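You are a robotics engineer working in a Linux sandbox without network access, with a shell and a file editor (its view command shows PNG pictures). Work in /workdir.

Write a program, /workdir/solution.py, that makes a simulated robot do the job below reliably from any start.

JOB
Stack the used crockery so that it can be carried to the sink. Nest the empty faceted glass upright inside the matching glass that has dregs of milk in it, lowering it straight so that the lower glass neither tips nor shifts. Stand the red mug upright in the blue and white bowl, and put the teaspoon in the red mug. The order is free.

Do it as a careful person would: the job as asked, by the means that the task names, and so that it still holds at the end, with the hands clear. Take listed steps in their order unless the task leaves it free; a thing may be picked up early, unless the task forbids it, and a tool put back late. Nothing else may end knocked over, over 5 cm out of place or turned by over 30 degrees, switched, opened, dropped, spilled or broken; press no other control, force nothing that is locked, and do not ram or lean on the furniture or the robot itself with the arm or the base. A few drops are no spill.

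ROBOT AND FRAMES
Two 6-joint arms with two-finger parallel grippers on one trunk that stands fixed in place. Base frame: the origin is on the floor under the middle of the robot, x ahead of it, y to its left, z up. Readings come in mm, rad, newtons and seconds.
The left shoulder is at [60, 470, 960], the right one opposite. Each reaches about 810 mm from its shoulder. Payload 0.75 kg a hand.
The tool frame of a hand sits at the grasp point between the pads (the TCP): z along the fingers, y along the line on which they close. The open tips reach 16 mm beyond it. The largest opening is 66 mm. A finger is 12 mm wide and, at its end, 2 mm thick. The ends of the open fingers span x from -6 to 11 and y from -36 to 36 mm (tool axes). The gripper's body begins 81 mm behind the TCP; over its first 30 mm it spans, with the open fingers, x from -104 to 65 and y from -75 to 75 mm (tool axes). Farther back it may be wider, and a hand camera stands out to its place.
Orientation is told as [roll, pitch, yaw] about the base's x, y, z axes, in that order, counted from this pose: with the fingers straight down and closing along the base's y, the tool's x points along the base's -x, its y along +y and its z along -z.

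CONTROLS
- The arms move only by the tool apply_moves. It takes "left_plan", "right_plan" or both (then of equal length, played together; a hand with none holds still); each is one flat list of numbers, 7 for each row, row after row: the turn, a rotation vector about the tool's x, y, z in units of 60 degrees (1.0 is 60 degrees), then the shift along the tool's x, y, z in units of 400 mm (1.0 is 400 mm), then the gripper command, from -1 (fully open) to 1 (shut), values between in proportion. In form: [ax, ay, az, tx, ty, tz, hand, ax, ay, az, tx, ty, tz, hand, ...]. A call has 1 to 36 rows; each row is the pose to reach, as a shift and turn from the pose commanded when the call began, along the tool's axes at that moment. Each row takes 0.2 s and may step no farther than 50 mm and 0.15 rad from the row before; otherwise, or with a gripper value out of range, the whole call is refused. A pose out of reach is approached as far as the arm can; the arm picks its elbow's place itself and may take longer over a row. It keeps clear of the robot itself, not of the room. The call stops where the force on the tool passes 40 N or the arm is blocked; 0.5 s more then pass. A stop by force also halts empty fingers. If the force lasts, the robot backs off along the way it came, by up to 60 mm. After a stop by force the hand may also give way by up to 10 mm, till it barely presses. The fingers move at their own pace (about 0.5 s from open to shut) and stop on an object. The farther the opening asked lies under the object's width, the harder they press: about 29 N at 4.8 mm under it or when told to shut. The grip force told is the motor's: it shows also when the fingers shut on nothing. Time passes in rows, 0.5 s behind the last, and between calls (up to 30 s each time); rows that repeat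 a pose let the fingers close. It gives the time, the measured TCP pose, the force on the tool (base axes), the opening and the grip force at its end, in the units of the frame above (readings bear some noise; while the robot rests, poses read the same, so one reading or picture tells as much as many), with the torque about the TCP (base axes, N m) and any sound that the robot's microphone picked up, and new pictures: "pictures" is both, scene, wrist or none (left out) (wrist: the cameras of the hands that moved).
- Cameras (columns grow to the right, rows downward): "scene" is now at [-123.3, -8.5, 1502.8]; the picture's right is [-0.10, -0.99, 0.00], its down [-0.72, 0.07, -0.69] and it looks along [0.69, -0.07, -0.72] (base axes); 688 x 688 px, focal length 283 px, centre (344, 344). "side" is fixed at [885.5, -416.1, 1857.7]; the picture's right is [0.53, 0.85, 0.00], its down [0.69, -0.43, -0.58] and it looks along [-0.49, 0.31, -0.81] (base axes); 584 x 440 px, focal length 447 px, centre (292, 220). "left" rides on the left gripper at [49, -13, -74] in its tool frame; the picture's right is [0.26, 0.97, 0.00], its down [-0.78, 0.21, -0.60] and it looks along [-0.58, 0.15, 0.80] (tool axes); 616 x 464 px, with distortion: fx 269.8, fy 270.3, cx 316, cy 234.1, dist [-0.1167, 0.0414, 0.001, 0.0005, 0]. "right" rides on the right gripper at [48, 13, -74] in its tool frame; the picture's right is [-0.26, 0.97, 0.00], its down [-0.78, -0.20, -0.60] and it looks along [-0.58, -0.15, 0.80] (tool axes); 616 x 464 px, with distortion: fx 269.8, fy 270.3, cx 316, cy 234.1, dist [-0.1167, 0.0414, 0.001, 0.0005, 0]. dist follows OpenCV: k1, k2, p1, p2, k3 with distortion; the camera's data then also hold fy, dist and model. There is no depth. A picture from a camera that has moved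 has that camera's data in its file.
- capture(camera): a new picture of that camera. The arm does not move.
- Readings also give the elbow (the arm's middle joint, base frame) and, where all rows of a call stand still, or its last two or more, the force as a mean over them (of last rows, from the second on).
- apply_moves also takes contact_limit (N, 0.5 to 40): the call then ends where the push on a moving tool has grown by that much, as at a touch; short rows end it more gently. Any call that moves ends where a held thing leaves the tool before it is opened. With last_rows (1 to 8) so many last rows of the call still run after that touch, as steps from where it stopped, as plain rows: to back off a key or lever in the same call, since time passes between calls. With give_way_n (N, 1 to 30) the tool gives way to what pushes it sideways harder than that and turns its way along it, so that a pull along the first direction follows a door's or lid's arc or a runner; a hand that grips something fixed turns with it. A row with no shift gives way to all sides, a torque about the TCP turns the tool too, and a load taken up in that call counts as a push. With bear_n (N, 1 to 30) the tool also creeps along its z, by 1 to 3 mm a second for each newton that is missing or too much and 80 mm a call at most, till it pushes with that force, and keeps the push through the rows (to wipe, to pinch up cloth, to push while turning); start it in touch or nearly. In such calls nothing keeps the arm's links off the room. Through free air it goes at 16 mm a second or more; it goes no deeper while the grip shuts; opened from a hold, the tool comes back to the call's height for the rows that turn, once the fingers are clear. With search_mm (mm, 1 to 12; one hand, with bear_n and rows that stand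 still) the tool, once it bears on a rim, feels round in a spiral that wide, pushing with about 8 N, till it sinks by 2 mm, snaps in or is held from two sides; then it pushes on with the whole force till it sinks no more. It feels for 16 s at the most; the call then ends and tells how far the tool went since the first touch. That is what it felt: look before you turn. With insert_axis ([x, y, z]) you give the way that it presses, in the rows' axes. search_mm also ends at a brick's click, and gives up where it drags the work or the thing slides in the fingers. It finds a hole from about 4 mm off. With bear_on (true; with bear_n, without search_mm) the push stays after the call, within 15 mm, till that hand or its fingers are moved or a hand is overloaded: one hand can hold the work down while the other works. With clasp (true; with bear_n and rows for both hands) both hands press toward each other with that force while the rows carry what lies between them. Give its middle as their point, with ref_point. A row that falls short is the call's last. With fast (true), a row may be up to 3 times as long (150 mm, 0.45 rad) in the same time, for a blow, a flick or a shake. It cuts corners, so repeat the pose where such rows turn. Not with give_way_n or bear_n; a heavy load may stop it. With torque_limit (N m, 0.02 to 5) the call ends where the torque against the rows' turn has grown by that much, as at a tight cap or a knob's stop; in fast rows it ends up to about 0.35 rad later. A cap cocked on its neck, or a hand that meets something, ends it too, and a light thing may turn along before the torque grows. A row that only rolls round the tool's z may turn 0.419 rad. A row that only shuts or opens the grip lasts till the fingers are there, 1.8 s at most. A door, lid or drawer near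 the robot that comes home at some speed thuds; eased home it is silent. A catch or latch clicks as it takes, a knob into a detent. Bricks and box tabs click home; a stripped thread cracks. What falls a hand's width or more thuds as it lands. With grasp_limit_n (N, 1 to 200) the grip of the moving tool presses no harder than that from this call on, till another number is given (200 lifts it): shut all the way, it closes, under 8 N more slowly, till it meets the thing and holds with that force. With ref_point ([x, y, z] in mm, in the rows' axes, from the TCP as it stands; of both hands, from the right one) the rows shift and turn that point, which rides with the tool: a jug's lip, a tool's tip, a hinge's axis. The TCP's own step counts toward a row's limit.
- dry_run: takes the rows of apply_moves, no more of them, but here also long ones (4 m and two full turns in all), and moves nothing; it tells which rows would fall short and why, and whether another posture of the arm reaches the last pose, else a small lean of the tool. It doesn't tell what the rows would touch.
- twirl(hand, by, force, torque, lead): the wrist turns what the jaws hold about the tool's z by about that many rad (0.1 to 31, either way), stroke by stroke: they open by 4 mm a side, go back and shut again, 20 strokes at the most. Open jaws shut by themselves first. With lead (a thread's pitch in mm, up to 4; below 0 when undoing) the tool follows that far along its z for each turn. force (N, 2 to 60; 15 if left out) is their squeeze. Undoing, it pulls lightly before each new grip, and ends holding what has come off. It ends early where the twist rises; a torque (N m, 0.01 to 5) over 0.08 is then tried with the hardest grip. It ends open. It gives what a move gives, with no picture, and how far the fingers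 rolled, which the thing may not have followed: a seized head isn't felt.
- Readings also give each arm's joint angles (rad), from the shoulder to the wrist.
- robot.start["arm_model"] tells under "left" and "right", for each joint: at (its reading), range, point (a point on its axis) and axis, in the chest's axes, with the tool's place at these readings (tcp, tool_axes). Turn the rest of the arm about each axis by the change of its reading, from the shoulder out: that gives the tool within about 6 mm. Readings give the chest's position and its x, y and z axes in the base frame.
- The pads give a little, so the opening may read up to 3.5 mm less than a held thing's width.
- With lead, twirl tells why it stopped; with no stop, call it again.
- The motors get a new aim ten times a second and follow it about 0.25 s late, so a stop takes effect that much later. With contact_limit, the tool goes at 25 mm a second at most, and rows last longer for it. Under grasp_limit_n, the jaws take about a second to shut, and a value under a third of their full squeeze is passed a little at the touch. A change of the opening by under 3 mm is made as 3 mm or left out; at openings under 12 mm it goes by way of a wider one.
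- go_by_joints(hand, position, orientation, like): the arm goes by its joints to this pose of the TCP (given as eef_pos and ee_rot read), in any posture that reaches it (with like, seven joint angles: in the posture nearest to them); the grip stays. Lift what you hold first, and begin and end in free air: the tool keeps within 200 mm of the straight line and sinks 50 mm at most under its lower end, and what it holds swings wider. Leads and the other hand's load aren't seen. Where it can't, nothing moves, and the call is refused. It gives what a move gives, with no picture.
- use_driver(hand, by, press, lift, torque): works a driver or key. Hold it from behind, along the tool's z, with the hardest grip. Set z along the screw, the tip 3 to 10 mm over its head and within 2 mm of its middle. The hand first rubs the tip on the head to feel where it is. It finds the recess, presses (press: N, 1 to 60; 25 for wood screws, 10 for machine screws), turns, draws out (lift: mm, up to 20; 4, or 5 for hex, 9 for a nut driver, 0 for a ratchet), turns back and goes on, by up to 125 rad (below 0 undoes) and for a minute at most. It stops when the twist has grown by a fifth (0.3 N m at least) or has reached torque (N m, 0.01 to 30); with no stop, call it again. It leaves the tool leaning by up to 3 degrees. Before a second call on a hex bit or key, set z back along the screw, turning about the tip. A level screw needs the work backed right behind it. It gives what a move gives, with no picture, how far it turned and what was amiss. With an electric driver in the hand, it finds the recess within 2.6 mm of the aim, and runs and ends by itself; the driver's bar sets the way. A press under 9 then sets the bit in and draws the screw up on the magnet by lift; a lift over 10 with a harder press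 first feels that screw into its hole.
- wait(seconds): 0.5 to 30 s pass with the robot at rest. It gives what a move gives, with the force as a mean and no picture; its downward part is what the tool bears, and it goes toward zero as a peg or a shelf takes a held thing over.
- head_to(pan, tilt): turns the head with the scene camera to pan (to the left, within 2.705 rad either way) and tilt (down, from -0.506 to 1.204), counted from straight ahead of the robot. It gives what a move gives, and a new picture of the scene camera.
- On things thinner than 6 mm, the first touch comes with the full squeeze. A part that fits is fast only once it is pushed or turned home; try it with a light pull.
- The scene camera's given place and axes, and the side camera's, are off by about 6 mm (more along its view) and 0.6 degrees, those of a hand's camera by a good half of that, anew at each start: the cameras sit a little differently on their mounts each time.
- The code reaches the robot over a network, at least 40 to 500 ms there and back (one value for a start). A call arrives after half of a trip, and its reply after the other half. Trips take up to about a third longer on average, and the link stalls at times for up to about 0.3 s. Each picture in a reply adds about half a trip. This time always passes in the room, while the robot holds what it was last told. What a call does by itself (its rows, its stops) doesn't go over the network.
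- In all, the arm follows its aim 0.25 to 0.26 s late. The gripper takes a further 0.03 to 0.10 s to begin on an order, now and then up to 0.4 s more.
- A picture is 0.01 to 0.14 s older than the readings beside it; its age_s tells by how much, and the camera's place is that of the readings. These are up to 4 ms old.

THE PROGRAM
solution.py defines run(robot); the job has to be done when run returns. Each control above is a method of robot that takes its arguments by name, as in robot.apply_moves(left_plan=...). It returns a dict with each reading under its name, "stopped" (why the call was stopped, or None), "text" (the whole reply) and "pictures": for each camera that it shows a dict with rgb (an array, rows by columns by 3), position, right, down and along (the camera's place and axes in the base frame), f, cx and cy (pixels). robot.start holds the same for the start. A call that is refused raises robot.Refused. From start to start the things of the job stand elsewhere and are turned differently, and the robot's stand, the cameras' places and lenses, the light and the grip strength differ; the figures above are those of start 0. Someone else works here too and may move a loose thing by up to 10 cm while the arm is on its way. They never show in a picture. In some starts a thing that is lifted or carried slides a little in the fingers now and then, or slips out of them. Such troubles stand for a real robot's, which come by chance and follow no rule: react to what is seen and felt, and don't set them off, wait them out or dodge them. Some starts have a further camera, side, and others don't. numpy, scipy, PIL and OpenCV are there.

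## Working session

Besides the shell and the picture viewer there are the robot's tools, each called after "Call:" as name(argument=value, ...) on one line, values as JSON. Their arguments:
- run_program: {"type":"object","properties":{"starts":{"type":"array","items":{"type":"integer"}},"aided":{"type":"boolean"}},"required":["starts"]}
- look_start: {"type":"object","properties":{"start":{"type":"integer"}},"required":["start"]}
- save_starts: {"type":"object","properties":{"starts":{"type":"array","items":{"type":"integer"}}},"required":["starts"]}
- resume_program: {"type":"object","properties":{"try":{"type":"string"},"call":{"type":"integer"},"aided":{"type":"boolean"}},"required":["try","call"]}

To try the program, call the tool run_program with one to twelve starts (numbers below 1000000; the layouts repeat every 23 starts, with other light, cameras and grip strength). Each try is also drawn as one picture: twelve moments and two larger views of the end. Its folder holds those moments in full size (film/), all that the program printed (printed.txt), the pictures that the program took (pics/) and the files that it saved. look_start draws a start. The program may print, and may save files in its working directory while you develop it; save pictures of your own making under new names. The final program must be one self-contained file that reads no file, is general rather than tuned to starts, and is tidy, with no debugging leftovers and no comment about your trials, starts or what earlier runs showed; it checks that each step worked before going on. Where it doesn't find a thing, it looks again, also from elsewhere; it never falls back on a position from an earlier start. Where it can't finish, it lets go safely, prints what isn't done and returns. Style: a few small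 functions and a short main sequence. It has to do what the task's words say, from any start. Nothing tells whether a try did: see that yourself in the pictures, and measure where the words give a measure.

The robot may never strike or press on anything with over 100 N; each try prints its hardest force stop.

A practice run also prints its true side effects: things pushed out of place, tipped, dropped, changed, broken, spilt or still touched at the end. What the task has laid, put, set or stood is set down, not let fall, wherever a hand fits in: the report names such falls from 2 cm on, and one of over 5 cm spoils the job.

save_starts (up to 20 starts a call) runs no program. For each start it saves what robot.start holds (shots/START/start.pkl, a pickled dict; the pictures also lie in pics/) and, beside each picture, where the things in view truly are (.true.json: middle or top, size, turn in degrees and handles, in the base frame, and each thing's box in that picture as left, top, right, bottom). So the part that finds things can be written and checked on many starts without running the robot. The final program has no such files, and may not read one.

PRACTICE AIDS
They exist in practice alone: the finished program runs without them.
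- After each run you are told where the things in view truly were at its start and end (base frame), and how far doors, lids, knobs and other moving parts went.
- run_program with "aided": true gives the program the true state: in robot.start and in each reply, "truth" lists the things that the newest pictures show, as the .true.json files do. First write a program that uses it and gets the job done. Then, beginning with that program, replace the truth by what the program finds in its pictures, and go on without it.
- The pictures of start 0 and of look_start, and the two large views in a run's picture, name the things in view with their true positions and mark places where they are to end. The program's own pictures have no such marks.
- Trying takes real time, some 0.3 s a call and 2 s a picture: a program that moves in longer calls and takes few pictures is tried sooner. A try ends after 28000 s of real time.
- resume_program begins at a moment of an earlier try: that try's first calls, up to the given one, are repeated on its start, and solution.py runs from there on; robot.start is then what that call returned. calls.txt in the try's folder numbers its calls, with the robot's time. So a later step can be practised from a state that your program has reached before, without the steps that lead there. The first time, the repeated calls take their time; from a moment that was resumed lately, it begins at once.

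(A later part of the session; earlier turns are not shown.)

```bash
cd /workdir && cat src/a_geom.py src/b_view.py src/c_find.py
```

```text
"""Stack the used crockery: glass into glass, mug into bowl, teaspoon into mug.

The head camera finds the things roughly. Each hand then works by its own camera, whose true
pose it gets from the grain of the counter, because the arms' readings are some degrees off.
Lengths are in mm, angles in rad, and poses are 4x4 matrices in the base frame.
"""
import itertools
from dataclasses import dataclass

import cv2
import numpy as np
from scipy.optimize import least_squares
from scipy.spatial.transform import Rotation

COUNTER = 920.0
UP = np.array([0.0, 0.0, 1.0])
DEG = np.pi / 180


class Trouble(Exception):
    """A step did not work out."""


# ---------------------------------------------------------------- geometry

def pose(position=(0, 0, 0), turn=(0, 0, 0)):
    """Pose from a position and a rotation vector."""
    T = np.eye(4)
    T[:3, :3] = cv2.Rodrigues(np.array(turn, float))[0]
    T[:3, 3] = position
    return T


def poses_at(points):
    poses = np.tile(np.eye(4), points.shape[:-1] + (1, 1))
    poses[..., :3, 3] = points
    return poses


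def turn_x(angle):
    return pose(turn=(angle, 0, 0))


def turn_y(angle):
    return pose(turn=(0, angle, 0))


def turn_z(angle):
    return pose(turn=(0, 0, angle))


def turns(degrees):
    """Turns about z all the way round, so many degrees apart."""
    return np.array([turn_z(angle * DEG) for angle in range(0, 360, degrees)])


def turn_of(T):
    return Rotation.from_matrix(T[:3, :3]).as_rotvec()


def carry(T, points):
    return np.asarray(points) @ T[:3, :3].T + T[:3, 3]


def nudged(T, change):
    """T shifted by change[:3] and turned about its own origin by change[3:] (base axes)."""
    out = pose(turn=change[3:]) @ T
    out[:3, 3] = T[:3, 3] + change[:3]
    return out


def raised(T, height):
    return pose(UP * height) @ T


def difference(T, base):
    """The change that nudges base to T."""
    return np.r_[T[:3, 3] - base[:3, 3], turn_of(T @ inv(base))]


def heading(vector):
    return np.arctan2(vector[1], vector[0])


def spokes(count):
    angles = np.arange(count) * 2 * np.pi / count
    return np.stack([np.cos(angles), np.sin(angles), 0 * angles], -1)


def level_grid(middle, half, height, step):
    """Points of a level square or rectangle; rows run along x and columns along y."""
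    x, y = (m + np.arange(-h, h + step / 2, step) for m, h in zip(middle, np.ones(2) * half))
    return np.stack(np.broadcast_arrays(x[:, None], y, height), -1)


inv, norm = np.linalg.inv, np.linalg.norm
FINGERS_DOWN = turn_y(np.pi)


# ---------------------------------------------------------------- arm

UPPER_ARM, FOREARM, WRIST_TO_TCP, ELBOW_OFFSET = 305.9, 300.0, 200.0, 0.1974
WRIST_REACH = 577.0
JOINT_LOW = np.array([-2.0, -1.2, 0.8, -2.9, 0.2, -2.95])
JOINT_HIGH = np.array([2.0, 1.15, 2.75, 2.9, 2.12, 2.95])


def shoulder(side):
    return np.array([60.0, 470.0 if side == "left" else -470.0, 960.0])


def wrist(side, T):
    """Where the wrist is at this tool pose, seen from the shoulder."""
    return T[..., :3, 3] - WRIST_TO_TCP * T[..., :3, 2] - shoulder(side)


def forward(side, joints):
    """Tool pose at six joint angles, counted as on the right arm."""
    pan, lift, elbow, roll, pitch, spin = joints
    return (pose(shoulder(side)) @ turn_z(pan) @ turn_y(lift + ELBOW_OFFSET) @ pose(UP * UPPER_ARM)
            @ turn_y(elbow - ELBOW_OFFSET) @ pose(UP * FOREARM)
            @ turn_z(roll) @ turn_y(pitch) @ turn_z(spin) @ pose(UP * WRIST_TO_TCP))


def inverse(side, T):
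    """Joint angles for a tool pose, or for each in a list; beyond its reach the arm comes out straight."""
    x, y, z = wrist(side, T).T
    cosine = (x * x + y * y + z * z - UPPER_ARM ** 2 - FOREARM ** 2) / (2 * UPPER_ARM * FOREARM)
    pan, bend = np.arctan2(y, x), np.arccos(np.clip(cosine, -1, 1))
    lift = np.arctan2(np.hypot(x, y), z) - np.arctan2(FOREARM * np.sin(bend), UPPER_ARM + FOREARM * cosine)
    M = (Rotation.from_euler("ZY", np.transpose([pan, lift + bend])).inv().as_matrix() @ T[..., :3, :3]).T
    return np.transpose([pan, lift - ELBOW_OFFSET, bend + ELBOW_OFFSET, np.arctan2(M[2, 1], M[2, 0]),
                         np.arccos(np.clip(M[2, 2], -1, 1)), np.arctan2(M[1, 2], -M[0, 2])])


# ---------------------------------------------------------------- pictures

GREY = (1 / 3, 1 / 3, 1 / 3)


class View:
    """A picture, as logarithms of its colours with nan where it is masked, and its camera."""

    def __init__(self, picture):
        self.tone = np.log(picture["rgb"].astype(np.float32) + 10)
        self.focal = np.array([picture["f"], picture.get("fy", picture["f"])])
        self.centre = np.array([picture["cx"], picture["cy"]]) - 0.5
        self.dist = picture.get("dist", np.zeros(5))
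        self.camera = pose(picture["position"])
        axes = np.array([picture["right"], picture["down"], picture["along"]]).T
        self.camera[:3, :3] = Rotation.from_matrix(axes).as_matrix()

    def pixels(self, points):
        x, y, z = np.moveaxis(carry(inv(self.camera), points).astype(np.float32), -1, 0)
        x, y = x / np.maximum(z, 1), y / np.maximum(z, 1)
        k1, k2, p1, p2, k3 = self.dist
        r2 = np.minimum(x * x + y * y, 4)
        gain = 1 + r2 * (k1 + r2 * (k2 + r2 * k3)) + 2 * (p1 * y + p2 * x)
        return np.stack([x * gain + p2 * r2, y * gain + p1 * r2], -1) * self.focal + self.centre

    def sample(self, points, mix=GREY):
        """This mix of the colours, or these columns of mixes, where the points appear."""
        pixels = self.pixels(points).astype(np.float32)
        flat = np.resize(pixels, (pixels.size // 2000 + 1, 1000, 2))
        values = cv2.remap(self.tone, flat, None, cv2.INTER_LINEAR, borderValue=(np.nan,) * 3)
        return values.reshape(-1, 3)[:pixels.size // 2].reshape(pixels.shape[:-1] + (3,)) @ np.float32(mix)

    def pixel_size(self, point):
        return norm(point - self.camera[:3, 3]) / self.focal[0]

    def hide(self, points):
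        """Mask what lies within the outline of these points."""
        cv2.fillConvexPoly(self.tone, cv2.convexHull(self.pixels(points).astype(np.int32)), (np.nan,) * 3)


def finger_points(gap, slack=0.0, step=6.0):
    """Corners of cuts through both fingers in the tool frame: (finger, cut, corner, xyz)."""
    back = np.arange(-slack, 72, step)
    cuts = [[(3.5 + edge * (5 + flare * b + slack), gap / 2 + thick * b + out, 16 - b)
             for flare, thick, out in ((0.36, 0.08, -slack), (0.2, 0.5, 2 + slack))
             for edge in (-1, 1)] for b in back]
    return np.array([cuts, np.multiply(cuts, (1, -1, 1))])


def hand_view(picture, tool, mount, gap):
    """A hand camera's view with the tool at this pose, and the fingers masked."""
    view = View(picture)
    view.camera = tool @ mount
    for finger in finger_points(gap, slack=1.5):
        for near, far in zip(finger, finger[1:]):
            view.hide(carry(tool, np.r_[near, far]))
    return view


def calibrate_mount(pictures, mount):
    """The camera's true pose on the hand, from the outline of the wide open fingertips."""
    corners = np.array([(-11.9, 36.5, -12.4), (-1.5, 33.2, 16), (8.8, 33.2, 16), (9, 34.5, 16),
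                        (12.2, 46.6, -5.2)])
    edges = [(corners[0], corners[1], (-1, -1, 0)), (corners[1], corners[2], (0, -1, 0)),
             (corners[3], corners[4], (1, 0, 0))]
    outline = np.array([[(a + (b - a) * t + np.multiply(out, s)) * (1, side, 1)
                         for a, b, out in edges for t in np.linspace(0.1, 0.9, 8) for side in (1, -1)]
                        for s in (-0.6, 0.6)])
    views = [View(picture) for picture in pictures]
    for view in views:
        view.camera = mount
    best = np.zeros(3)
    for step, count in ((1.0, 11), (0.25, 5)):
        shifts = best + step * np.array(list(itertools.product(range(-count, count + 1), repeat=3)))
        score = 0
        for view in views:
            inside, outside = view.sample(outline[:, None] - shifts[:, None], np.eye(3))
            score = score + np.minimum(np.nan_to_num(norm(outside - inside, axis=-1)), 0.4).mean(1)
        best = shifts[np.argmax(score)]
    return pose(best) @ mount


def grain(view, points):
    """The counter's fine grain at a grid of points, and where it can be seen."""
    grey = view.sample(points)
    seen = cv2.erode(np.isfinite(grey).astype(np.uint8), np.ones((7, 7)))
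    grey = np.nan_to_num(grey, nan=4.5)
    detail = cv2.GaussianBlur(grey, (0, 0), 0.8) - cv2.GaussianBlur(grey, (0, 0), 3.0)
    return np.clip(detail, -0.08, 0.08), seen


def match_grain(a, b, edge, reach, patch=11):
    """Spots of the counter that both views show, as rays in the frames of their cameras."""
    middle = (a.camera[:3, 3] + b.camera[:3, 3]) / 2
    step = max(a.camera[2, 3] - COUNTER, b.camera[2, 3] - COUNTER) / a.focal[0]
    points = level_grid(middle, 320 * step, COUNTER, step)
    (first, first_seen), (second, second_seen) = grain(a, points), grain(b, points)
    usable = cv2.erode(first_seen & second_seen & (points[..., 0] > edge + 10), np.ones((2 * patch + 1,) * 2))
    wide = patch + int(reach / step)
    pairs = []
    for i, j in itertools.product(range(wide, len(points) - wide, 16), repeat=2):
        if not usable[i, j]:
            continue
        fit = cv2.matchTemplate(second[i - wide:i + wide + 1, j - wide:j + wide + 1],
                                first[i - patch:i + patch + 1, j - patch:j + patch + 1],
                                cv2.TM_CCOEFF_NORMED)
        u, v = np.unravel_index(fit.argmax(), fit.shape)
        if fit[u, v] > 0.45 and 0 < min(u, v) and max(u, v) < len(fit) - 1:
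            shift = np.array([u + peak_offset(*fit[u - 1:u + 2, v]), v + peak_offset(*fit[u, v - 1:v + 2])])
            pairs.append((points[i, j], points[i, j] + np.r_[shift - wide + patch, 0] * step))
    if len(pairs) < 15:
        return None
    pairs = np.array(pairs)
    _, good = cv2.findHomography(pairs[:, 0, :2].copy(), pairs[:, 1, :2].copy(), cv2.RANSAC, 0.7 * step)
    if good is None or good.sum() < 15:
        return None
    pairs = pairs[good.ravel() > 0][::good.sum() // 80 + 1]
    return carry(inv(a.camera), pairs[:, 0]), carry(inv(b.camera), pairs[:, 1])


def peak_offset(before, peak, after):
    return 0.5 * (before - after) / np.minimum(before - 2 * peak + after, -1e-6)


class Survey:
    """An arm's true geometry: the errors of its joints and of its camera's seat are fitted so
    that its pictures agree on the level counter."""

    DOUBT = np.repeat([1.5 * DEG, 2.5 * DEG, 1.5, 0.5 * DEG], 3)

    def __init__(self, side, mount, edge):
        self.side, self.mount, self.edge = side, mount, edge
        self.errors = np.zeros(12)
        self.views, self.readings, self.matches = [], [], {}

    def tool(self, joints):
        """The true tool pose at these joint readings."""
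        return forward(self.side, joints + self.errors[:6]) @ pose(*self.errors[6:].reshape(2, 3))

    def joints(self, tool):
        """The joint readings at this true tool pose."""
        return inverse(self.side, tool @ inv(pose(*self.errors[6:].reshape(2, 3)))) - self.errors[:6]

    def add(self, view, joints):
        """Take in a view and tie it to some earlier ones, as far as they fit."""
        apart = [norm(difference(view.camera, old.camera) * (1, 1, 1, 30, 30, 30)) for old in self.views]
        order = [i for i in np.argsort(apart) if 25 < apart[i] < 300]
        new = len(self.views)
        self.views.append(view)
        self.readings.append(joints)
        for reach in (16, 4) if order else ():
            for old in order[:2] + order[2:][len(order) // 3:][:1]:
                rays = match_grain(self.views[old], view, self.edge, reach)
                if rays is not None:
                    self.matches[old, new] = rays
            self.adjust()
        while self.matches:
            strains = [np.sqrt(np.mean(off ** 2)) for off in self.misfits(self.errors)[2:]]
            if max(strains) < 1.2:
                break
            del self.matches[list(self.matches)[np.argmax(strains)]]
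            self.adjust()

    def misfits(self, errors):
        """How unlikely these errors are in themselves, and how many pixels each match is off."""
        self.errors, parts = errors, []
        tools = [self.tool(joints) for joints in self.readings]
        for view, tool in zip(self.views, tools):
            view.camera = tool @ self.mount
        for (i, j), (rays, seen) in self.matches.items():
            a, b = self.views[i], self.views[j]
            rays = rays @ a.camera[:3, :3].T
            spots = carry(inv(b.camera), a.camera[:3, 3] + rays * (COUNTER - a.camera[2, 3]) / rays[:, 2:])
            parts.append(((spots[:, :2] / spots[:, 2:] - seen[:, :2] / seen[:, 2:]) * b.focal).ravel())
        shift = (tools[0] - forward(self.side, self.readings[0]))[:3, 3]
        return [errors / self.DOUBT, shift / 4] + parts

    def adjust(self):
        fit = least_squares(lambda share: np.concatenate(self.misfits(share * self.DOUBT)),
                            self.errors / self.DOUBT, max_nfev=5)
        self.misfits(fit.x * self.DOUBT)


# ---------------------------------------------------------------- finding things

@dataclass(frozen=True)
class Ring:
    """A circle that shows on a vessel, so deep under the rim: a dark line of some width, or
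    else a step in brightness. One behind opaque walls shows only through a mouth of some radius."""
    radius: float
    mix: tuple
    clear: float
    line: float = 0.0
    depth: float = 0.0
    mouth: float = 0.0

    def contrast(self, view, rims, rays, offsets=0.0):
        """How the circle stands out along these rays, with 1 for clearly and nan for hidden."""
        outward = (rims[..., :3, :3] @ rays[..., None])[..., 0]
        points = rims[..., :3, 3] - self.depth * rims[..., :3, 2] + (self.radius + offsets) * outward
        width = max(self.line or 1.2, (1.6 if self.line else 1.2) * view.pixel_size(points.reshape(-1, 3).mean(0)))
        across = (-1, -0.25, 0.25, 1) if self.line else (-1, 1)
        inner, *on, outer = view.sample(np.array([points + s * width * outward for s in across]), self.mix)
        contrast = (np.minimum(inner, outer) - sum(on) / 2 if self.line else inner - outer) / self.clear
        if self.mouth:
            eye = view.camera[:3, 3] - rims[..., :3, 3]
            height = (eye * rims[..., :3, 2]).sum(-1, keepdims=True)
            entry = eye + (points - view.camera[:3, 3]) * height / (height + self.depth)
            contrast = np.where(norm(entry, axis=-1) < self.mouth, contrast, np.nan)
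        return contrast

    def score(self, view, rims):
        """The share of the circle that stands out, for each of these poses of the rim."""
        total = seen = 0
        for spoke in spokes(36):
            contrast = self.contrast(view, rims, spoke)
            total, seen = total + np.nan_to_num(np.clip(contrast, -0.3, 1)), seen + np.isfinite(contrast)
        return total / np.maximum(seen, 18)

    def trace(self, view, rim, reach):
        """Spots within reach of the circle at which it stands out, and how many were looked for."""
        rays, offsets = spokes(90), np.linspace(-reach, reach, 33)
        contrast = cv2.GaussianBlur(self.contrast(view, rim, rays[:, None], offsets[:, None]), (9, 1), 0)
        seen, peak = np.isfinite(contrast).all(1), np.nan_to_num(contrast).argmax(1)
        found = seen & (np.nan_to_num(contrast).max(1) > 0.4) & (peak > 0) & (peak < 32)
        return carry(rim, rays * (self.radius + offsets[peak, None]) - UP * self.depth)[found], seen.sum()

    def misses(self, view, rim, spots):
        """By how much the lines of sight to these spots miss the circle."""
        back = pose(UP * self.depth) @ inv(rim)
        eye = carry(back, view.camera[:3, 3])
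        lines = carry(back, spots) - eye
        return norm(eye - lines * eye[2] / lines[:, 2:], axis=1) - self.radius


def fit_rim(view, rings, rim, doubt):
    """The pose near rim at which the rings fit best, given how far each of its six parts may
    be off, and the share of what shows of the first two rings that agrees with it."""
    noise, share = max(1.0, view.pixel_size(rim[:3, 3])), np.zeros(6)

    def moved(share):
        return rim @ pose(*(share * doubt).reshape(2, 3))

    for reach in (4, 2.5, 2):
        traces = [ring.trace(view, moved(share), reach * noise) for ring in rings]

        def misfit(share):
            return np.concatenate([ring.misses(view, moved(share), spots) / noise
                                   for ring, (spots, _) in zip(rings, traces)] + [2 * share])

        share = least_squares(misfit, share, loss="soft_l1").x
    hits = sum((abs(ring.misses(view, moved(share), spots)) < 1.5 * noise).sum()
               for ring, (spots, _) in zip(rings[:2], traces))
    return moved(share), hits / max(sum(looked_for for _, looked_for in traces[:2]), 30)


def scattered(doubt, spread, count=3000):
    """Small changes of a pose, from none up to so many times the doubt in its six parts."""
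    changes = np.random.default_rng(0).normal(size=(count, 6)) * doubt * np.linspace(0, spread, count)[:, None]
    poses = poses_at(changes[:, :3])
    poses[:, :3, :3] = Rotation.from_rotvec(changes[:, 3:]).as_matrix()
    return poses


GLASS_RIM = Ring(40.4, GREY, 0.17, line=3.0)
GLASS_LEDGE = Ring(36.0, GREY, 0.17, line=2.2, depth=22)
GLASS_FLOOR = Ring(27.3, GREY, 0.15, line=2.0, depth=80)
MILK = Ring(27.0, GREY, 0.5)
MUG_RIM = Ring(38.1, (0, 0.5, 0.5), 0.5)
MUG_FLOOR = Ring(33.7, GREY, -0.15, depth=84.5, mouth=34)
BOWL_RIM = Ring(73.0, (1, 0, 0), 0.5)
RED, BLUE = (1.7, -0.85, -0.85), (-10, 0, 10)
MILK_LEVEL = COUNTER + 17


def peaks(score, poses, apart, count=12):
    """The highest local peaks of a map of scores, each with its pose."""
    tops = score >= cv2.dilate(score, np.ones((2 * apart + 1,) * 2))
    return sorted(zip(score[tops], poses[tops]), key=lambda peak: -peak[0])[:count]


def spoon_edges():
    """Points on the outlines of the spoon's handle and of its bowl, each with its way outward."""
    x, turn = np.r_[-69, -68.3, -66.5, np.linspace(-63, 19, 13)], np.linspace(2.7, 0, 16)
    half = np.interp(x, (-69, -68.3, -66.5, -63, -50, 10), (0, 2, 3.6, 4.3, 4.1, 2.2))
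    x, half = np.array([x, 47 + 23 * np.cos(turn)]), np.array([half, 14.3 * np.sin(turn)])
    points = np.stack([x, half, np.interp(x, (-70, -50, 15, 30, 70), (2.5, 3.5, 13, 10, 9))], -1)
    out = np.cross(UP, np.gradient(points, axis=1))
    out /= norm(out, axis=-1, keepdims=True)
    return [np.concatenate([part, part * (1, -1, 1)], 1) for part in (points, out)]


def sharpness(view, poses, edges, clear, unseen):
    """How much of each of these outlines shows as a change of colour, for each pose of their thing."""
    points, out = edges
    width = max(0.7, view.pixel_size(poses[0, :3, 3]))
    inside, outside = (view.sample((points + side * width * out) @ poses[:, None, :3, :3].swapaxes(2, 3)
                                   + poses[:, None, None, :3, 3], np.eye(3)) for side in (-1, 1))
    return np.nan_to_num(np.minimum(norm(outside - inside, axis=-1) / clear, 1), nan=unseen).mean(-1)


def oddness(view, points, step):
    """From 0 to 1, how unlike the counter round it each point of a level grid looks."""
    colours = view.sample(points, np.array([GREY, (-3, 3, 0), (0, 2, -2)]).T)
    seen = np.isfinite(colours).all(-1)
    colours = np.nan_to_num(colours - np.ma.median(np.ma.masked_invalid(colours), 1, keepdims=True).filled(0))
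    around = cv2.medianBlur(np.clip(128 + 80 * colours, 0, 255).astype(np.uint8), int(25 / step) * 2 + 1)
    odd = norm(cv2.GaussianBlur(colours, (0, 0), 1.2 / step) - (around - 127.5) / 80, axis=-1)
    return np.where(seen, np.clip(odd / np.median(odd[seen]) / 3 - 0.4, 0, 1), 0.15).astype(np.float32)


def match_spoon(view, middle, reach):
    """Poses round a point at which something like a handle and a bowl lies, the likeliest first."""
    step, half = max(1.5, 0.6 * view.pixel_size(middle)), 100
    points = level_grid(middle, np.add(reach, half), COUNTER, step)
    odd, size, eye = oddness(view, points, step), int(half / step), view.camera[:3, 3] - middle
    scores = []
    for turn in turns(5):
        score = 1
        for edge, out, depths in zip(*spoon_edges(), ((-2.5, -2), (-9, -5, -2))):
            kernel = np.zeros((2 * size + 1,) * 2, np.float32)
            for offset, weight in [(depth, 1 / len(depths)) for depth in depths] + [(5, -0.5), (7, -0.5)]:
                spots = eye + (carry(turn, edge + offset * out) - eye) * eye[2] / (eye[2] - edge[:, 2:])
                np.add.at(kernel, tuple(np.clip(np.rint(spots[:, :2].T / step).astype(int), -size, size) + size), weight)
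            score = score * np.maximum(cv2.filter2D(odd, -1, kernel), 0)[size:-size, size:-size]
        scores.append(score)
    return peaks(np.max(scores, 0), poses_at(points[size:-size, size:-size]) @ turns(5)[np.argmax(scores, 0)], int(40 / step))


def find_edge(view):
    """Where the counter begins: its front is lighter than the cupboard under it."""
    points = level_grid((350, 0), (200, 300), COUNTER - 38, 3)
    rows = np.ma.median(np.ma.masked_invalid(view.sample(points, (0, 0.5, 0.5))), 1)
    return points[(rows[2:] - rows[:-2]).argmax() + 1, 0, 0]
```

```bash
cd /workdir && cat src/d_things.py src/e_hand.py
```

```text
# ---------------------------------------------------------------- the things

STANDING = np.array([5, 5, 1e-3, 1e-5, 1e-5, 1e-5])
CLOSE_BY = np.array([5, 5, 3, 1e-5, 1e-5, 1e-5])
LOOSE = np.array([4, 4, 3, 4 * DEG, 4 * DEG, 1e-5])
PINCHED = np.array([2, 0.6, 3, 1.5 * DEG, 3 * DEG, 1 * DEG])


@dataclass(eq=False)
class Vessel:
    """A round piece of crockery. Its pose is that of the middle of its rim, with x toward a
    handle; its levels are the rim's heights on the counter and in the vessel that it goes into."""
    name: str
    rings: tuple
    levels: tuple
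    tint: tuple = None
    milk: bool = False
    handle: bool = False
    pinch: float = 0.0
    depth: float = 0.0
    pose: np.ndarray = None
    gaps, sink, leeway, strip = (1.0, 14.0), 0, (-8, 14), 310

    def __post_init__(self):
        self.ring, self.height, self.opaque = self.rings[0], self.levels[0], self.tint is not None
        self.posts = np.array([(0, 0, 0, self.ring.radius + 3)] + [(55, 0, -8, 25)] * self.handle)

    def outline(self):
        rays = spokes(16)
        body = np.r_[rays * (self.ring.radius + 3), rays * self.ring.radius - UP * self.height]
        return np.r_[body, [(78, 0, -15), (78, 0, -60)]] if self.handle else body

    def is_raised(self, rim):
        return rim[2, 3] > COUNTER + self.height + 7

    def looks_right(self, view, rim):
        """Whether the vessel with this rim has the colour, or the milk or none, that it should."""
        if self.opaque:
            wall = [spokes(36) * (self.ring.radius + 1 - 0.1 * depth) - UP * depth for depth in (0, 3, 10, 25)]
            return (view.sample(carry(rim, wall), self.tint) > 1).any(0).mean() > 0.15 or self.ring.score(view, rim) > 0.9
        pool = level_grid(rim[:2, 3], 4 * max(1, view.pixel_size(rim[:3, 3])), MILK_LEVEL, 1.5)
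        milk = MILK.score(view, poses_at(pool)).max() > 0.45
        return np.isfinite(view.sample(pool)).any() and milk == (self.milk or self.is_raised(rim))

    def candidates(self, view, middle, reach):
        """Poses round a point at which the view shows such a vessel, the likeliest first."""
        step = max(1.5, 0.7 * view.pixel_size(middle))
        rims = poses_at(level_grid(middle, reach, middle[2], step))
        score = self.ring.score(view, rims)
        if self.milk:
            score += cv2.dilate(MILK.score(view, raised(rims, MILK_LEVEL - middle[2])), np.ones((7, 7)))
        return [rim for _, rim in sorted(peaks(score, rims, int(30 / step)),
                                         key=lambda peak: -peak[0] - 0.35 * self.looks_right(view, peak[1]))]

    def best_of(self, view, rims):
        return rims[sum(ring.score(view, rims) for ring in self.rings).argmax()]

    def measure(self, view, near, doubt=STANDING):
        """The exact pose close to this one, or None if the view does not show the vessel there."""
        for level in sorted(self.levels, key=lambda level: abs(COUNTER + level - near[2, 3])):
            if (rim := self.measure_at(view, near, level, doubt)) is not None:
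                return rim
        return None

    def measure_at(self, view, near, level, doubt=STANDING):
        sight, loose = (near - view.camera)[:3, 3], level > self.height
        middles = [near[:3, 3] + sight * (COUNTER + level + rise - near[2, 3]) / sight[2]
                   for rise in ((0, 4, 8) if loose else (0,))]
        rims = np.concatenate([poses_at(level_grid(at, 12, at[2], 1)).reshape(-1, 4, 4) for at in middles])
        rim = rims[self.ring.score(view, rims).argmax()] @ turn_z(heading(near[:, 0]))
        if loose and self.opaque:
            rim = self.best_of(view, rim @ scattered(LOOSE * (0.3, 0.3, 1, 1, 1, 1), 2))
        rim, agreement = fit_rim(view, self.rings[:2], rim, LOOSE if loose else doubt)
        return rim if (agreement > 0.6 and self.is_raised(rim) if loose else agreement > 0.45) else None

    def measure_held(self, view, tool, hold, gap):
        """The vessel's pose in the hand, where it may have slid from this hold; None if it is not there."""
        def best_near(tool):
            rim = self.best_of(view, tool @ scattered(PINCHED, 2.5) @ hold)
            return self.best_of(view, tool @ scattered(PINCHED, 0.7) @ inv(tool) @ rim)

        rims = np.array([best_near(raised(tool, -slide)) for slide in (0, 7, 14, 21)])
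        rim, agreement = fit_rim(view, self.rings, self.best_of(view, rims), LOOSE)
        return inv(tool) @ rim if agreement > 0.45 else None

    def has_moved(self, view):
        """Whether the little that shows past a load rules out the vessel's place, or fits another far better."""
        ring, level = (MILK, MILK_LEVEL) if self.milk else (self.ring, self.pose[2, 3])
        points = level_grid(self.pose[:2, 3], 102, level, 1.5)
        contrast = ring.contrast(view, poses_at(points)[:, :, None], spokes(90))
        support = np.nansum(np.clip(contrast, -0.3, 1) - 0.2, -1)
        return support[norm((points - self.pose[:3, 3])[..., :2], axis=-1) < 8].max() < max(support.max() - 13, -0.6)

    def turned(self, views, rim):
        """The rim's pose, turned so that its x points to where the views show a handle."""
        if not self.handle:
            return rim
        bow = np.array([(50, 0, -15), (60, 0, -16), (68, 0, -23), (72, 0, -35), (70, 0, -50), (60, 0, -66)])
        rims = rim @ turns(4)
        points = np.array([[carry(T, bow + (0, aside, 0)) for T in rims] for aside in (0, 13, -13)])
        score = 0
        for view in views:
            on, left, right = np.clip(np.nan_to_num(view.sample(points, self.tint)) - 0.6, 0, 0.6)
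            score = score + np.maximum(on - np.maximum(left, right), 0).mean(1)
        return rims[score.argmax()]

    def grasps(self, side):
        """Ways to pinch the wall at the rim, as (cost, tool pose in the vessel's frame). A glass
        has to be held so that the camera sees its floor."""
        for azimuth, facing, tilt in itertools.product(range(-165, 181, 15), (1, -1), range(-40, 61, 10)):
            averted = (facing > 0) == (side == "left")
            if abs(azimuth) > 50 if self.handle else 20 * averted <= tilt <= 40:
                yield (((tilt - 5) / (30 if self.handle else 20)) ** 2 + 0.5 * (tilt < 0) + 0.3 * averted,
                       turn_z(azimuth * DEG) @ pose((self.ring.radius, 0, -self.pinch / 2 * np.cos(tilt * DEG)))
                       @ turn_z(facing * np.pi / 2) @ FINGERS_DOWN @ turn_y(tilt * DEG)
                       @ pose((-3.5, 0, self.pinch / 2 - 16)))

    def seats(self, target):
        """Poses at rest in the target."""
        seat = pose((-6.5 * self.handle, 0, COUNTER + self.levels[1]))
        return pose((*target.pose[:2, 3], 0)) @ turns(15) @ seat

    def is_in(self, view, target):
        """Whether the view shows the vessel upright in the target."""
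        rim = self.measure_at(view, self.seats(target)[0], self.levels[1])
        if rim is None or rim[2, 2] < np.cos(9.5 * DEG):
            return False
        self.pose = self.turned([view], rim)
        return True


@dataclass(eq=False)
class Spoon:
    """The teaspoon. Its pose is that of the counter under its middle, with x toward its bowl."""
    pose: np.ndarray = None
    name, height, opaque = "teaspoon", 0.0, True
    gaps, sink, depth, leeway, strip = (0.8, 14.0), 8, -3, (-8, 18), 220
    posts = np.array([(-55, 0, 14, 20), (-20, 0, 14, 20), (15, 0, 14, 20), (50, 0, 14, 24)])

    def outline(self):
        return np.array([(x, y * half, z) for x, half in ((-72, 6), (-25, 6), (20, 10), (47, 16), (72, 6))
                         for y in (-1, 1) for z in (0, 14)])

    def looks_right(self, view, T):
        return True

    def candidates(self, view, middle, reach):
        return [T for _, T in match_spoon(view, middle, reach)]

    def measure(self, view, near, doubt=STANDING):
        for spread in (2.5, 0.5):
            poses = near @ scattered((4, 2, 0, 0, 0, 2 * DEG), spread)
            scores = sharpness(view, poses, spoon_edges(), 0.3, 0.65)
            near, score = max(zip(poses, scores), key=lambda pair: pair[1].sum())
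        return near if (score > (0.78, 0.6)).all() else None

    def measure_held(self, view, tool, hold, gap):
        """The hold as the handle's end shows it; None if the spoon has slid or swung away from this one."""
        if gap < 6.5:  # Held on edge or by the neck, the handle does not show its end.
            return hold
        out = spokes(24)[None, 6:19]
        holds = hold @ poses_at(level_grid((-0.5, 0), (3.5, 1.5), 0, 0.25)).reshape(-1, 4, 4)
        scores = sharpness(view, tool @ holds, ((-66, 0, 3) + 4.3 * out, out), 0.6, 0.4)
        return holds[scores.argmax()] if scores.max() > 0.7 else None

    def turned(self, views, T):
        return T

    def grasps(self, side):
        """Ways to pinch the handle by its edges: near its end, best with fingers that lean toward
        the bowl, or at the raised neck, where they may lean to any side."""
        ways = [(-48, 0, 0), *itertools.product([0], (0, 180), range(-30, 31, 15))]
        for (along, facing, aside), lean in itertools.product(ways, range(-50, 41, 5)):
            height = 5 * abs(np.sin(lean * DEG)) + AJAR / 2 * abs(np.sin(aside * DEG))
            yield (((lean - 25) / 30) ** 2 if along else 4 + (lean / 40) ** 2 + (aside / 20) ** 2,
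                   pose((along, 0, height)) @ turn_z(facing * DEG) @ FINGERS_DOWN @ turn_y(-lean * DEG)
                   @ turn_x(aside * DEG) @ pose((-3.5, 0, -16)))

    def seats(self, target):
        """Poses with the tip on the mug's floor, so steep that the fingers are over its mouth too."""
        return np.concatenate([pose(carry(target.pose, -UP * 45)) @ turns(15) @ pose((11, 0, -44))
                               @ turn_y(pitch * DEG) @ pose((-70, 0, -9)) for pitch in (80, 74)])

    def is_in(self, view, target):
        """Whether the view shows sharp edges in the mug's mouth, besides the edge of its floor."""
        mouth, eye = level_grid((0, 0), 40, 0, 1.0), carry(inv(target.pose), view.camera[:3, 3])
        floor = norm((eye + (mouth - eye) * (1 + MUG_FLOOR.depth / eye[2]))[..., :2], axis=-1)
        grey = view.sample(carry(target.pose, mouth))
        sharp = abs(cv2.GaussianBlur(grey, (0, 0), 1) - cv2.GaussianBlur(grey, (0, 0), 2)) > 0.045
        return sharp[(norm(mouth, axis=-1) < 31) & (abs(floor - MUG_FLOOR.radius) > 8)].mean() > 0.045


# ---------------------------------------------------------------- hands

WIDE_OPEN, AJAR = 66.0, 28.0
CLEAR_OF_ALL = COUNTER + 160
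SAG = np.array([0.0, 0.014, -0.002, 0.0, 0.003, 0.0])
SLACK = np.array([0.002, 0.015, 0.006, 0.0025, 0.0035, 0.003])


class Hand:
    """One arm. Its moves take true poses and allow for the slack that friction gives the joints."""

    def __init__(self, robot, side, edge):
        self.robot, self.side, self.reply = robot, side, robot.start
        self.aim, self.opening, self.sag = self.read, WIDE_OPEN, SAG
        self.load = self.hold = None
        self.open_pictures = [robot.start["pictures"][side]]
        self.told_mount = inv(self.read) @ View(self.open_pictures[0]).camera
        self.survey = Survey(side, self.told_mount, edge)

    @property
    def read(self):
        T = pose(self.reply[self.side + "_eef_pos"])
        T[:3, :3] = Rotation.from_euler("xyz", self.reply[self.side + "_ee_rot"]).as_matrix()
        return T @ FINGERS_DOWN

    @property
    def joints(self):
        return inverse(self.side, self.read)

    @property
    def tool(self):
        return self.survey.tool(self.joints)

    @property
    def gap(self):
        return self.reply[self.side + "_finger_gap"]

    def room(self, T):
        """How far the tightest joint stays from the end of its working range at this pose."""
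        joints = self.survey.joints(T)
        return np.minimum(joints - JOINT_LOW, JOINT_HIGH - joints).min(-1)

    def within_reach(self, T):
        """The pose, drawn level toward the shoulder as far as the arm's length asks for."""
        x, y, z = wrist(self.side, T).T
        excess = np.maximum(1 - np.sqrt(np.maximum(WRIST_REACH ** 2 - z * z, 0)) / np.hypot(x, y), 0)
        return poses_at(np.transpose(-excess * np.array([x, y, 0 * z]))) @ T

    def send(self, aims):
        """Command these poses in turn, and check that the arm was not stopped and kept its load."""
        path = [self.aim]
        for aim in aims:
            start, change = path[-1], difference(aim, path[-1])
            count = int(max(norm(change[:3]) / 45, norm(change[3:]) / 0.145)) + 1
            path += [nudged(start, change * (i + 1) / count) for i in range(count)]
        for first in range(1, len(path), 36):
            rows = inv(self.aim) @ np.array(path[first:first + 36])
            plan = [np.r_[turn_of(row) / (60 * DEG), row[:3, 3] / 400, 1 - 2 * self.opening / WIDE_OPEN]
                    for row in rows]
            try:
                self.reply = self.robot.apply_moves(**{self.side + "_plan": np.ravel(plan).tolist()})
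            except self.robot.Refused as refusal:
                raise Trouble(f"the {self.side} arm refuses a move: {refusal}") from None
            self.aim = self.read if self.reply["stopped"] else self.aim @ rows[-1]
            if self.load and not self.load.gaps[0] < self.gap < self.load.gaps[1]:
                lost, self.load, self.sag = self.load, None, SAG
                lost.pose = pose((*(self.tool @ self.hold)[:2, 3], COUNTER + lost.height))
                raise Trouble(f"the {lost.name} is not between the fingers")
            if self.reply["stopped"]:
                raise Trouble(f"the {self.side} arm {self.reply['stopped']}")

    def follow(self, path):
        """Go through these true poses, aiming each joint ahead by as much as it will trail."""
        start = last = self.joints
        lag, aims = last - inverse(self.side, self.aim), []
        for joints in np.minimum([self.survey.joints(T) for T in path], JOINT_HIGH + 0.06):
            weight = np.array([0, 0.015 * joints[1], 0, 0, 0, 0])
            lag = np.clip(lag - 20 * (joints - last), self.sag - SLACK, self.sag + SLACK + 2 * weight)
            aims += [forward(self.side, q - lag) for q in ([joints] if aims else [last, joints])]
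            last = joints
        self.send(aims + aims[-1:])
        self.sag = self.sag + 0.7 * (abs(last - start) > 0.002) * np.clip(self.joints - last, -0.02, 0.02)

    def lowest(self, T):
        """The height of the lowest point of the load, or else of the fingertips, at this pose."""
        points = carry(self.hold, self.load.outline()) if self.load else [(0, 0, 16)]
        return carry(T, points)[:, 2].min()

    def at_height(self, T, floor):
        return self.within_reach(raised(T, floor - self.lowest(T)))

    def lifted(self, T, floor):
        return self.at_height(T, max(floor, self.lowest(T)))

    def arc(self, target):
        """The tool poses from here to the target if all joints turn evenly."""
        start, end = self.joints, self.survey.joints(target)
        count = int(max(abs(end - start).sum() / 0.14, norm((target - self.tool)[:3, 3]) / 25)) + 1
        return [self.survey.tool(joints) for joints in np.linspace(start, end, count + 1)]

    def route(self, target):
        """That arc, bent so that the load goes straight and leans no more than at its ends."""
        arc = self.arc(target)
        for T, between in zip(arc, np.linspace(arc[0], target, len(arc))):
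            T = pose(turn=np.cross(T[:3, :3] @ between[2, :3], UP)) @ T
            yield pose(((between - T) @ self.hold)[:3, 3]) @ T

    def swing(self, target):
        """Move along the arc to a pose, but never lower than at the lower end."""
        target = self.within_reach(target)
        floor = min(self.lowest(self.tool), self.lowest(target))
        self.follow([self.lifted(T, floor) for T in self.arc(target)[1:]])

    def slide(self, target, step=12.0):
        """Move in a straight line, by so many mm a row."""
        start = self.tool
        change = difference(target, start)
        count = int(max(norm(change[:3]) / step, norm(change[3:]) / 0.05)) + 1
        self.follow([nudged(start, change * (i + 1) / count) for i in range(count)])

    def settle(self, target):
        """Slide to a pose in free air, and correct what is left over."""
        for _ in range(3):
            self.slide(target)
            if norm(difference(target, self.tool) * (1, 1, 0.5, 80, 80, 40)) < 1.3:
                break

    def lower(self, target):
        """Go straight down toward a pose in ever shorter moves till the hand is borne and stays
        behind, and stop pressing; gives the height over that pose at which it ends."""
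        def aim_at(*heights):
            self.send([forward(self.side, self.survey.joints(raised(target, h)) - lag) for h in heights])
            return (self.tool - target)[2, 3]

        self.slide(raised(self.tool, -6), 3)
        lag, pressed = self.joints - inverse(self.side, self.aim), -6
        height = left = (self.tool - target)[2, 3]
        while left > 1.5 and pressed < (4 if self.load and left < 25 else 7):
            step = np.clip(left / 4.5, 3, 8)
            height -= step
            sunk = left - (left := aim_at(height + step / 2, height, height))
            pressed = 0 if sunk > step / 2 else pressed + step - sunk
        return aim_at(height + pressed) if pressed > 2 else left

    def grip(self, opening):
        self.opening = opening
        self.send([self.aim] * 3)

    def let_go(self):
        self.load, self.sag = None, SAG
        self.grip(AJAR)

    def look(self):
        """Take a picture: empty, the hand learns from it where it is, else how it holds its load."""
        picture = self.robot.capture(camera=self.side)["pictures"][self.side]
        if self.opening == WIDE_OPEN and len(self.open_pictures) < 4:
            self.open_pictures.append(picture)
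            self.survey.mount = calibrate_mount(self.open_pictures, self.told_mount)
        view = hand_view(picture, self.tool, self.survey.mount, self.gap)
        if self.load is None:
            self.survey.add(view, self.joints)
            return view
        if (hold := self.load.measure_held(view, self.tool, self.hold, self.gap)) is None:
            raise Trouble(f"the {self.load.name} does not show in the hand")
        self.hold = hold
        if self.load.opaque:
            view.hide(carry(self.tool @ hold, self.load.outline()))
        return view

    def lookout(self, point, distance, spin=0.0):
        """The steepest pose within easy reach from which the fingers point at this point."""
        outward = pose(point) @ turn_z(heading(point - shoulder(self.side)))
        poses = [outward @ FINGERS_DOWN @ turn_y(-tilt * DEG) @ turn_z(spin) @ pose(-UP * distance)
                 for tilt in range(0, 56, 5)]
        return self.lifted(max(poses, key=lambda T: min(self.room(T), 0.15)), CLEAR_OF_ALL)

    def park(self):
        home = pose(shoulder(self.side) + (230, 0, 210)) @ FINGERS_DOWN
        if norm(difference(home, self.tool) * (1, 1, 1, 200, 200, 200)) > 50:
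            self.swing(home)

    def calibrate(self):
        """Look at the counter from several poses till the pictures fit together."""
        for ahead, aside, distance, spin in ((90, 90, 230, 0), (120, 110, 190, 0.3), (130, 90, 190, -0.6),
                                             (150, 150, 200, 0), (160, 200, 180, 0.5), (120, 180, 220, 0)):
            y = shoulder(self.side)[1]
            self.swing(self.lookout(np.array([self.survey.edge + ahead, y - np.sign(y) * aside, COUNTER]),
                                    distance, spin))
            self.look()
            if len(self.survey.matches) > 1:
                return True
        raise Trouble(f"the {self.side} camera cannot make out the counter")
```

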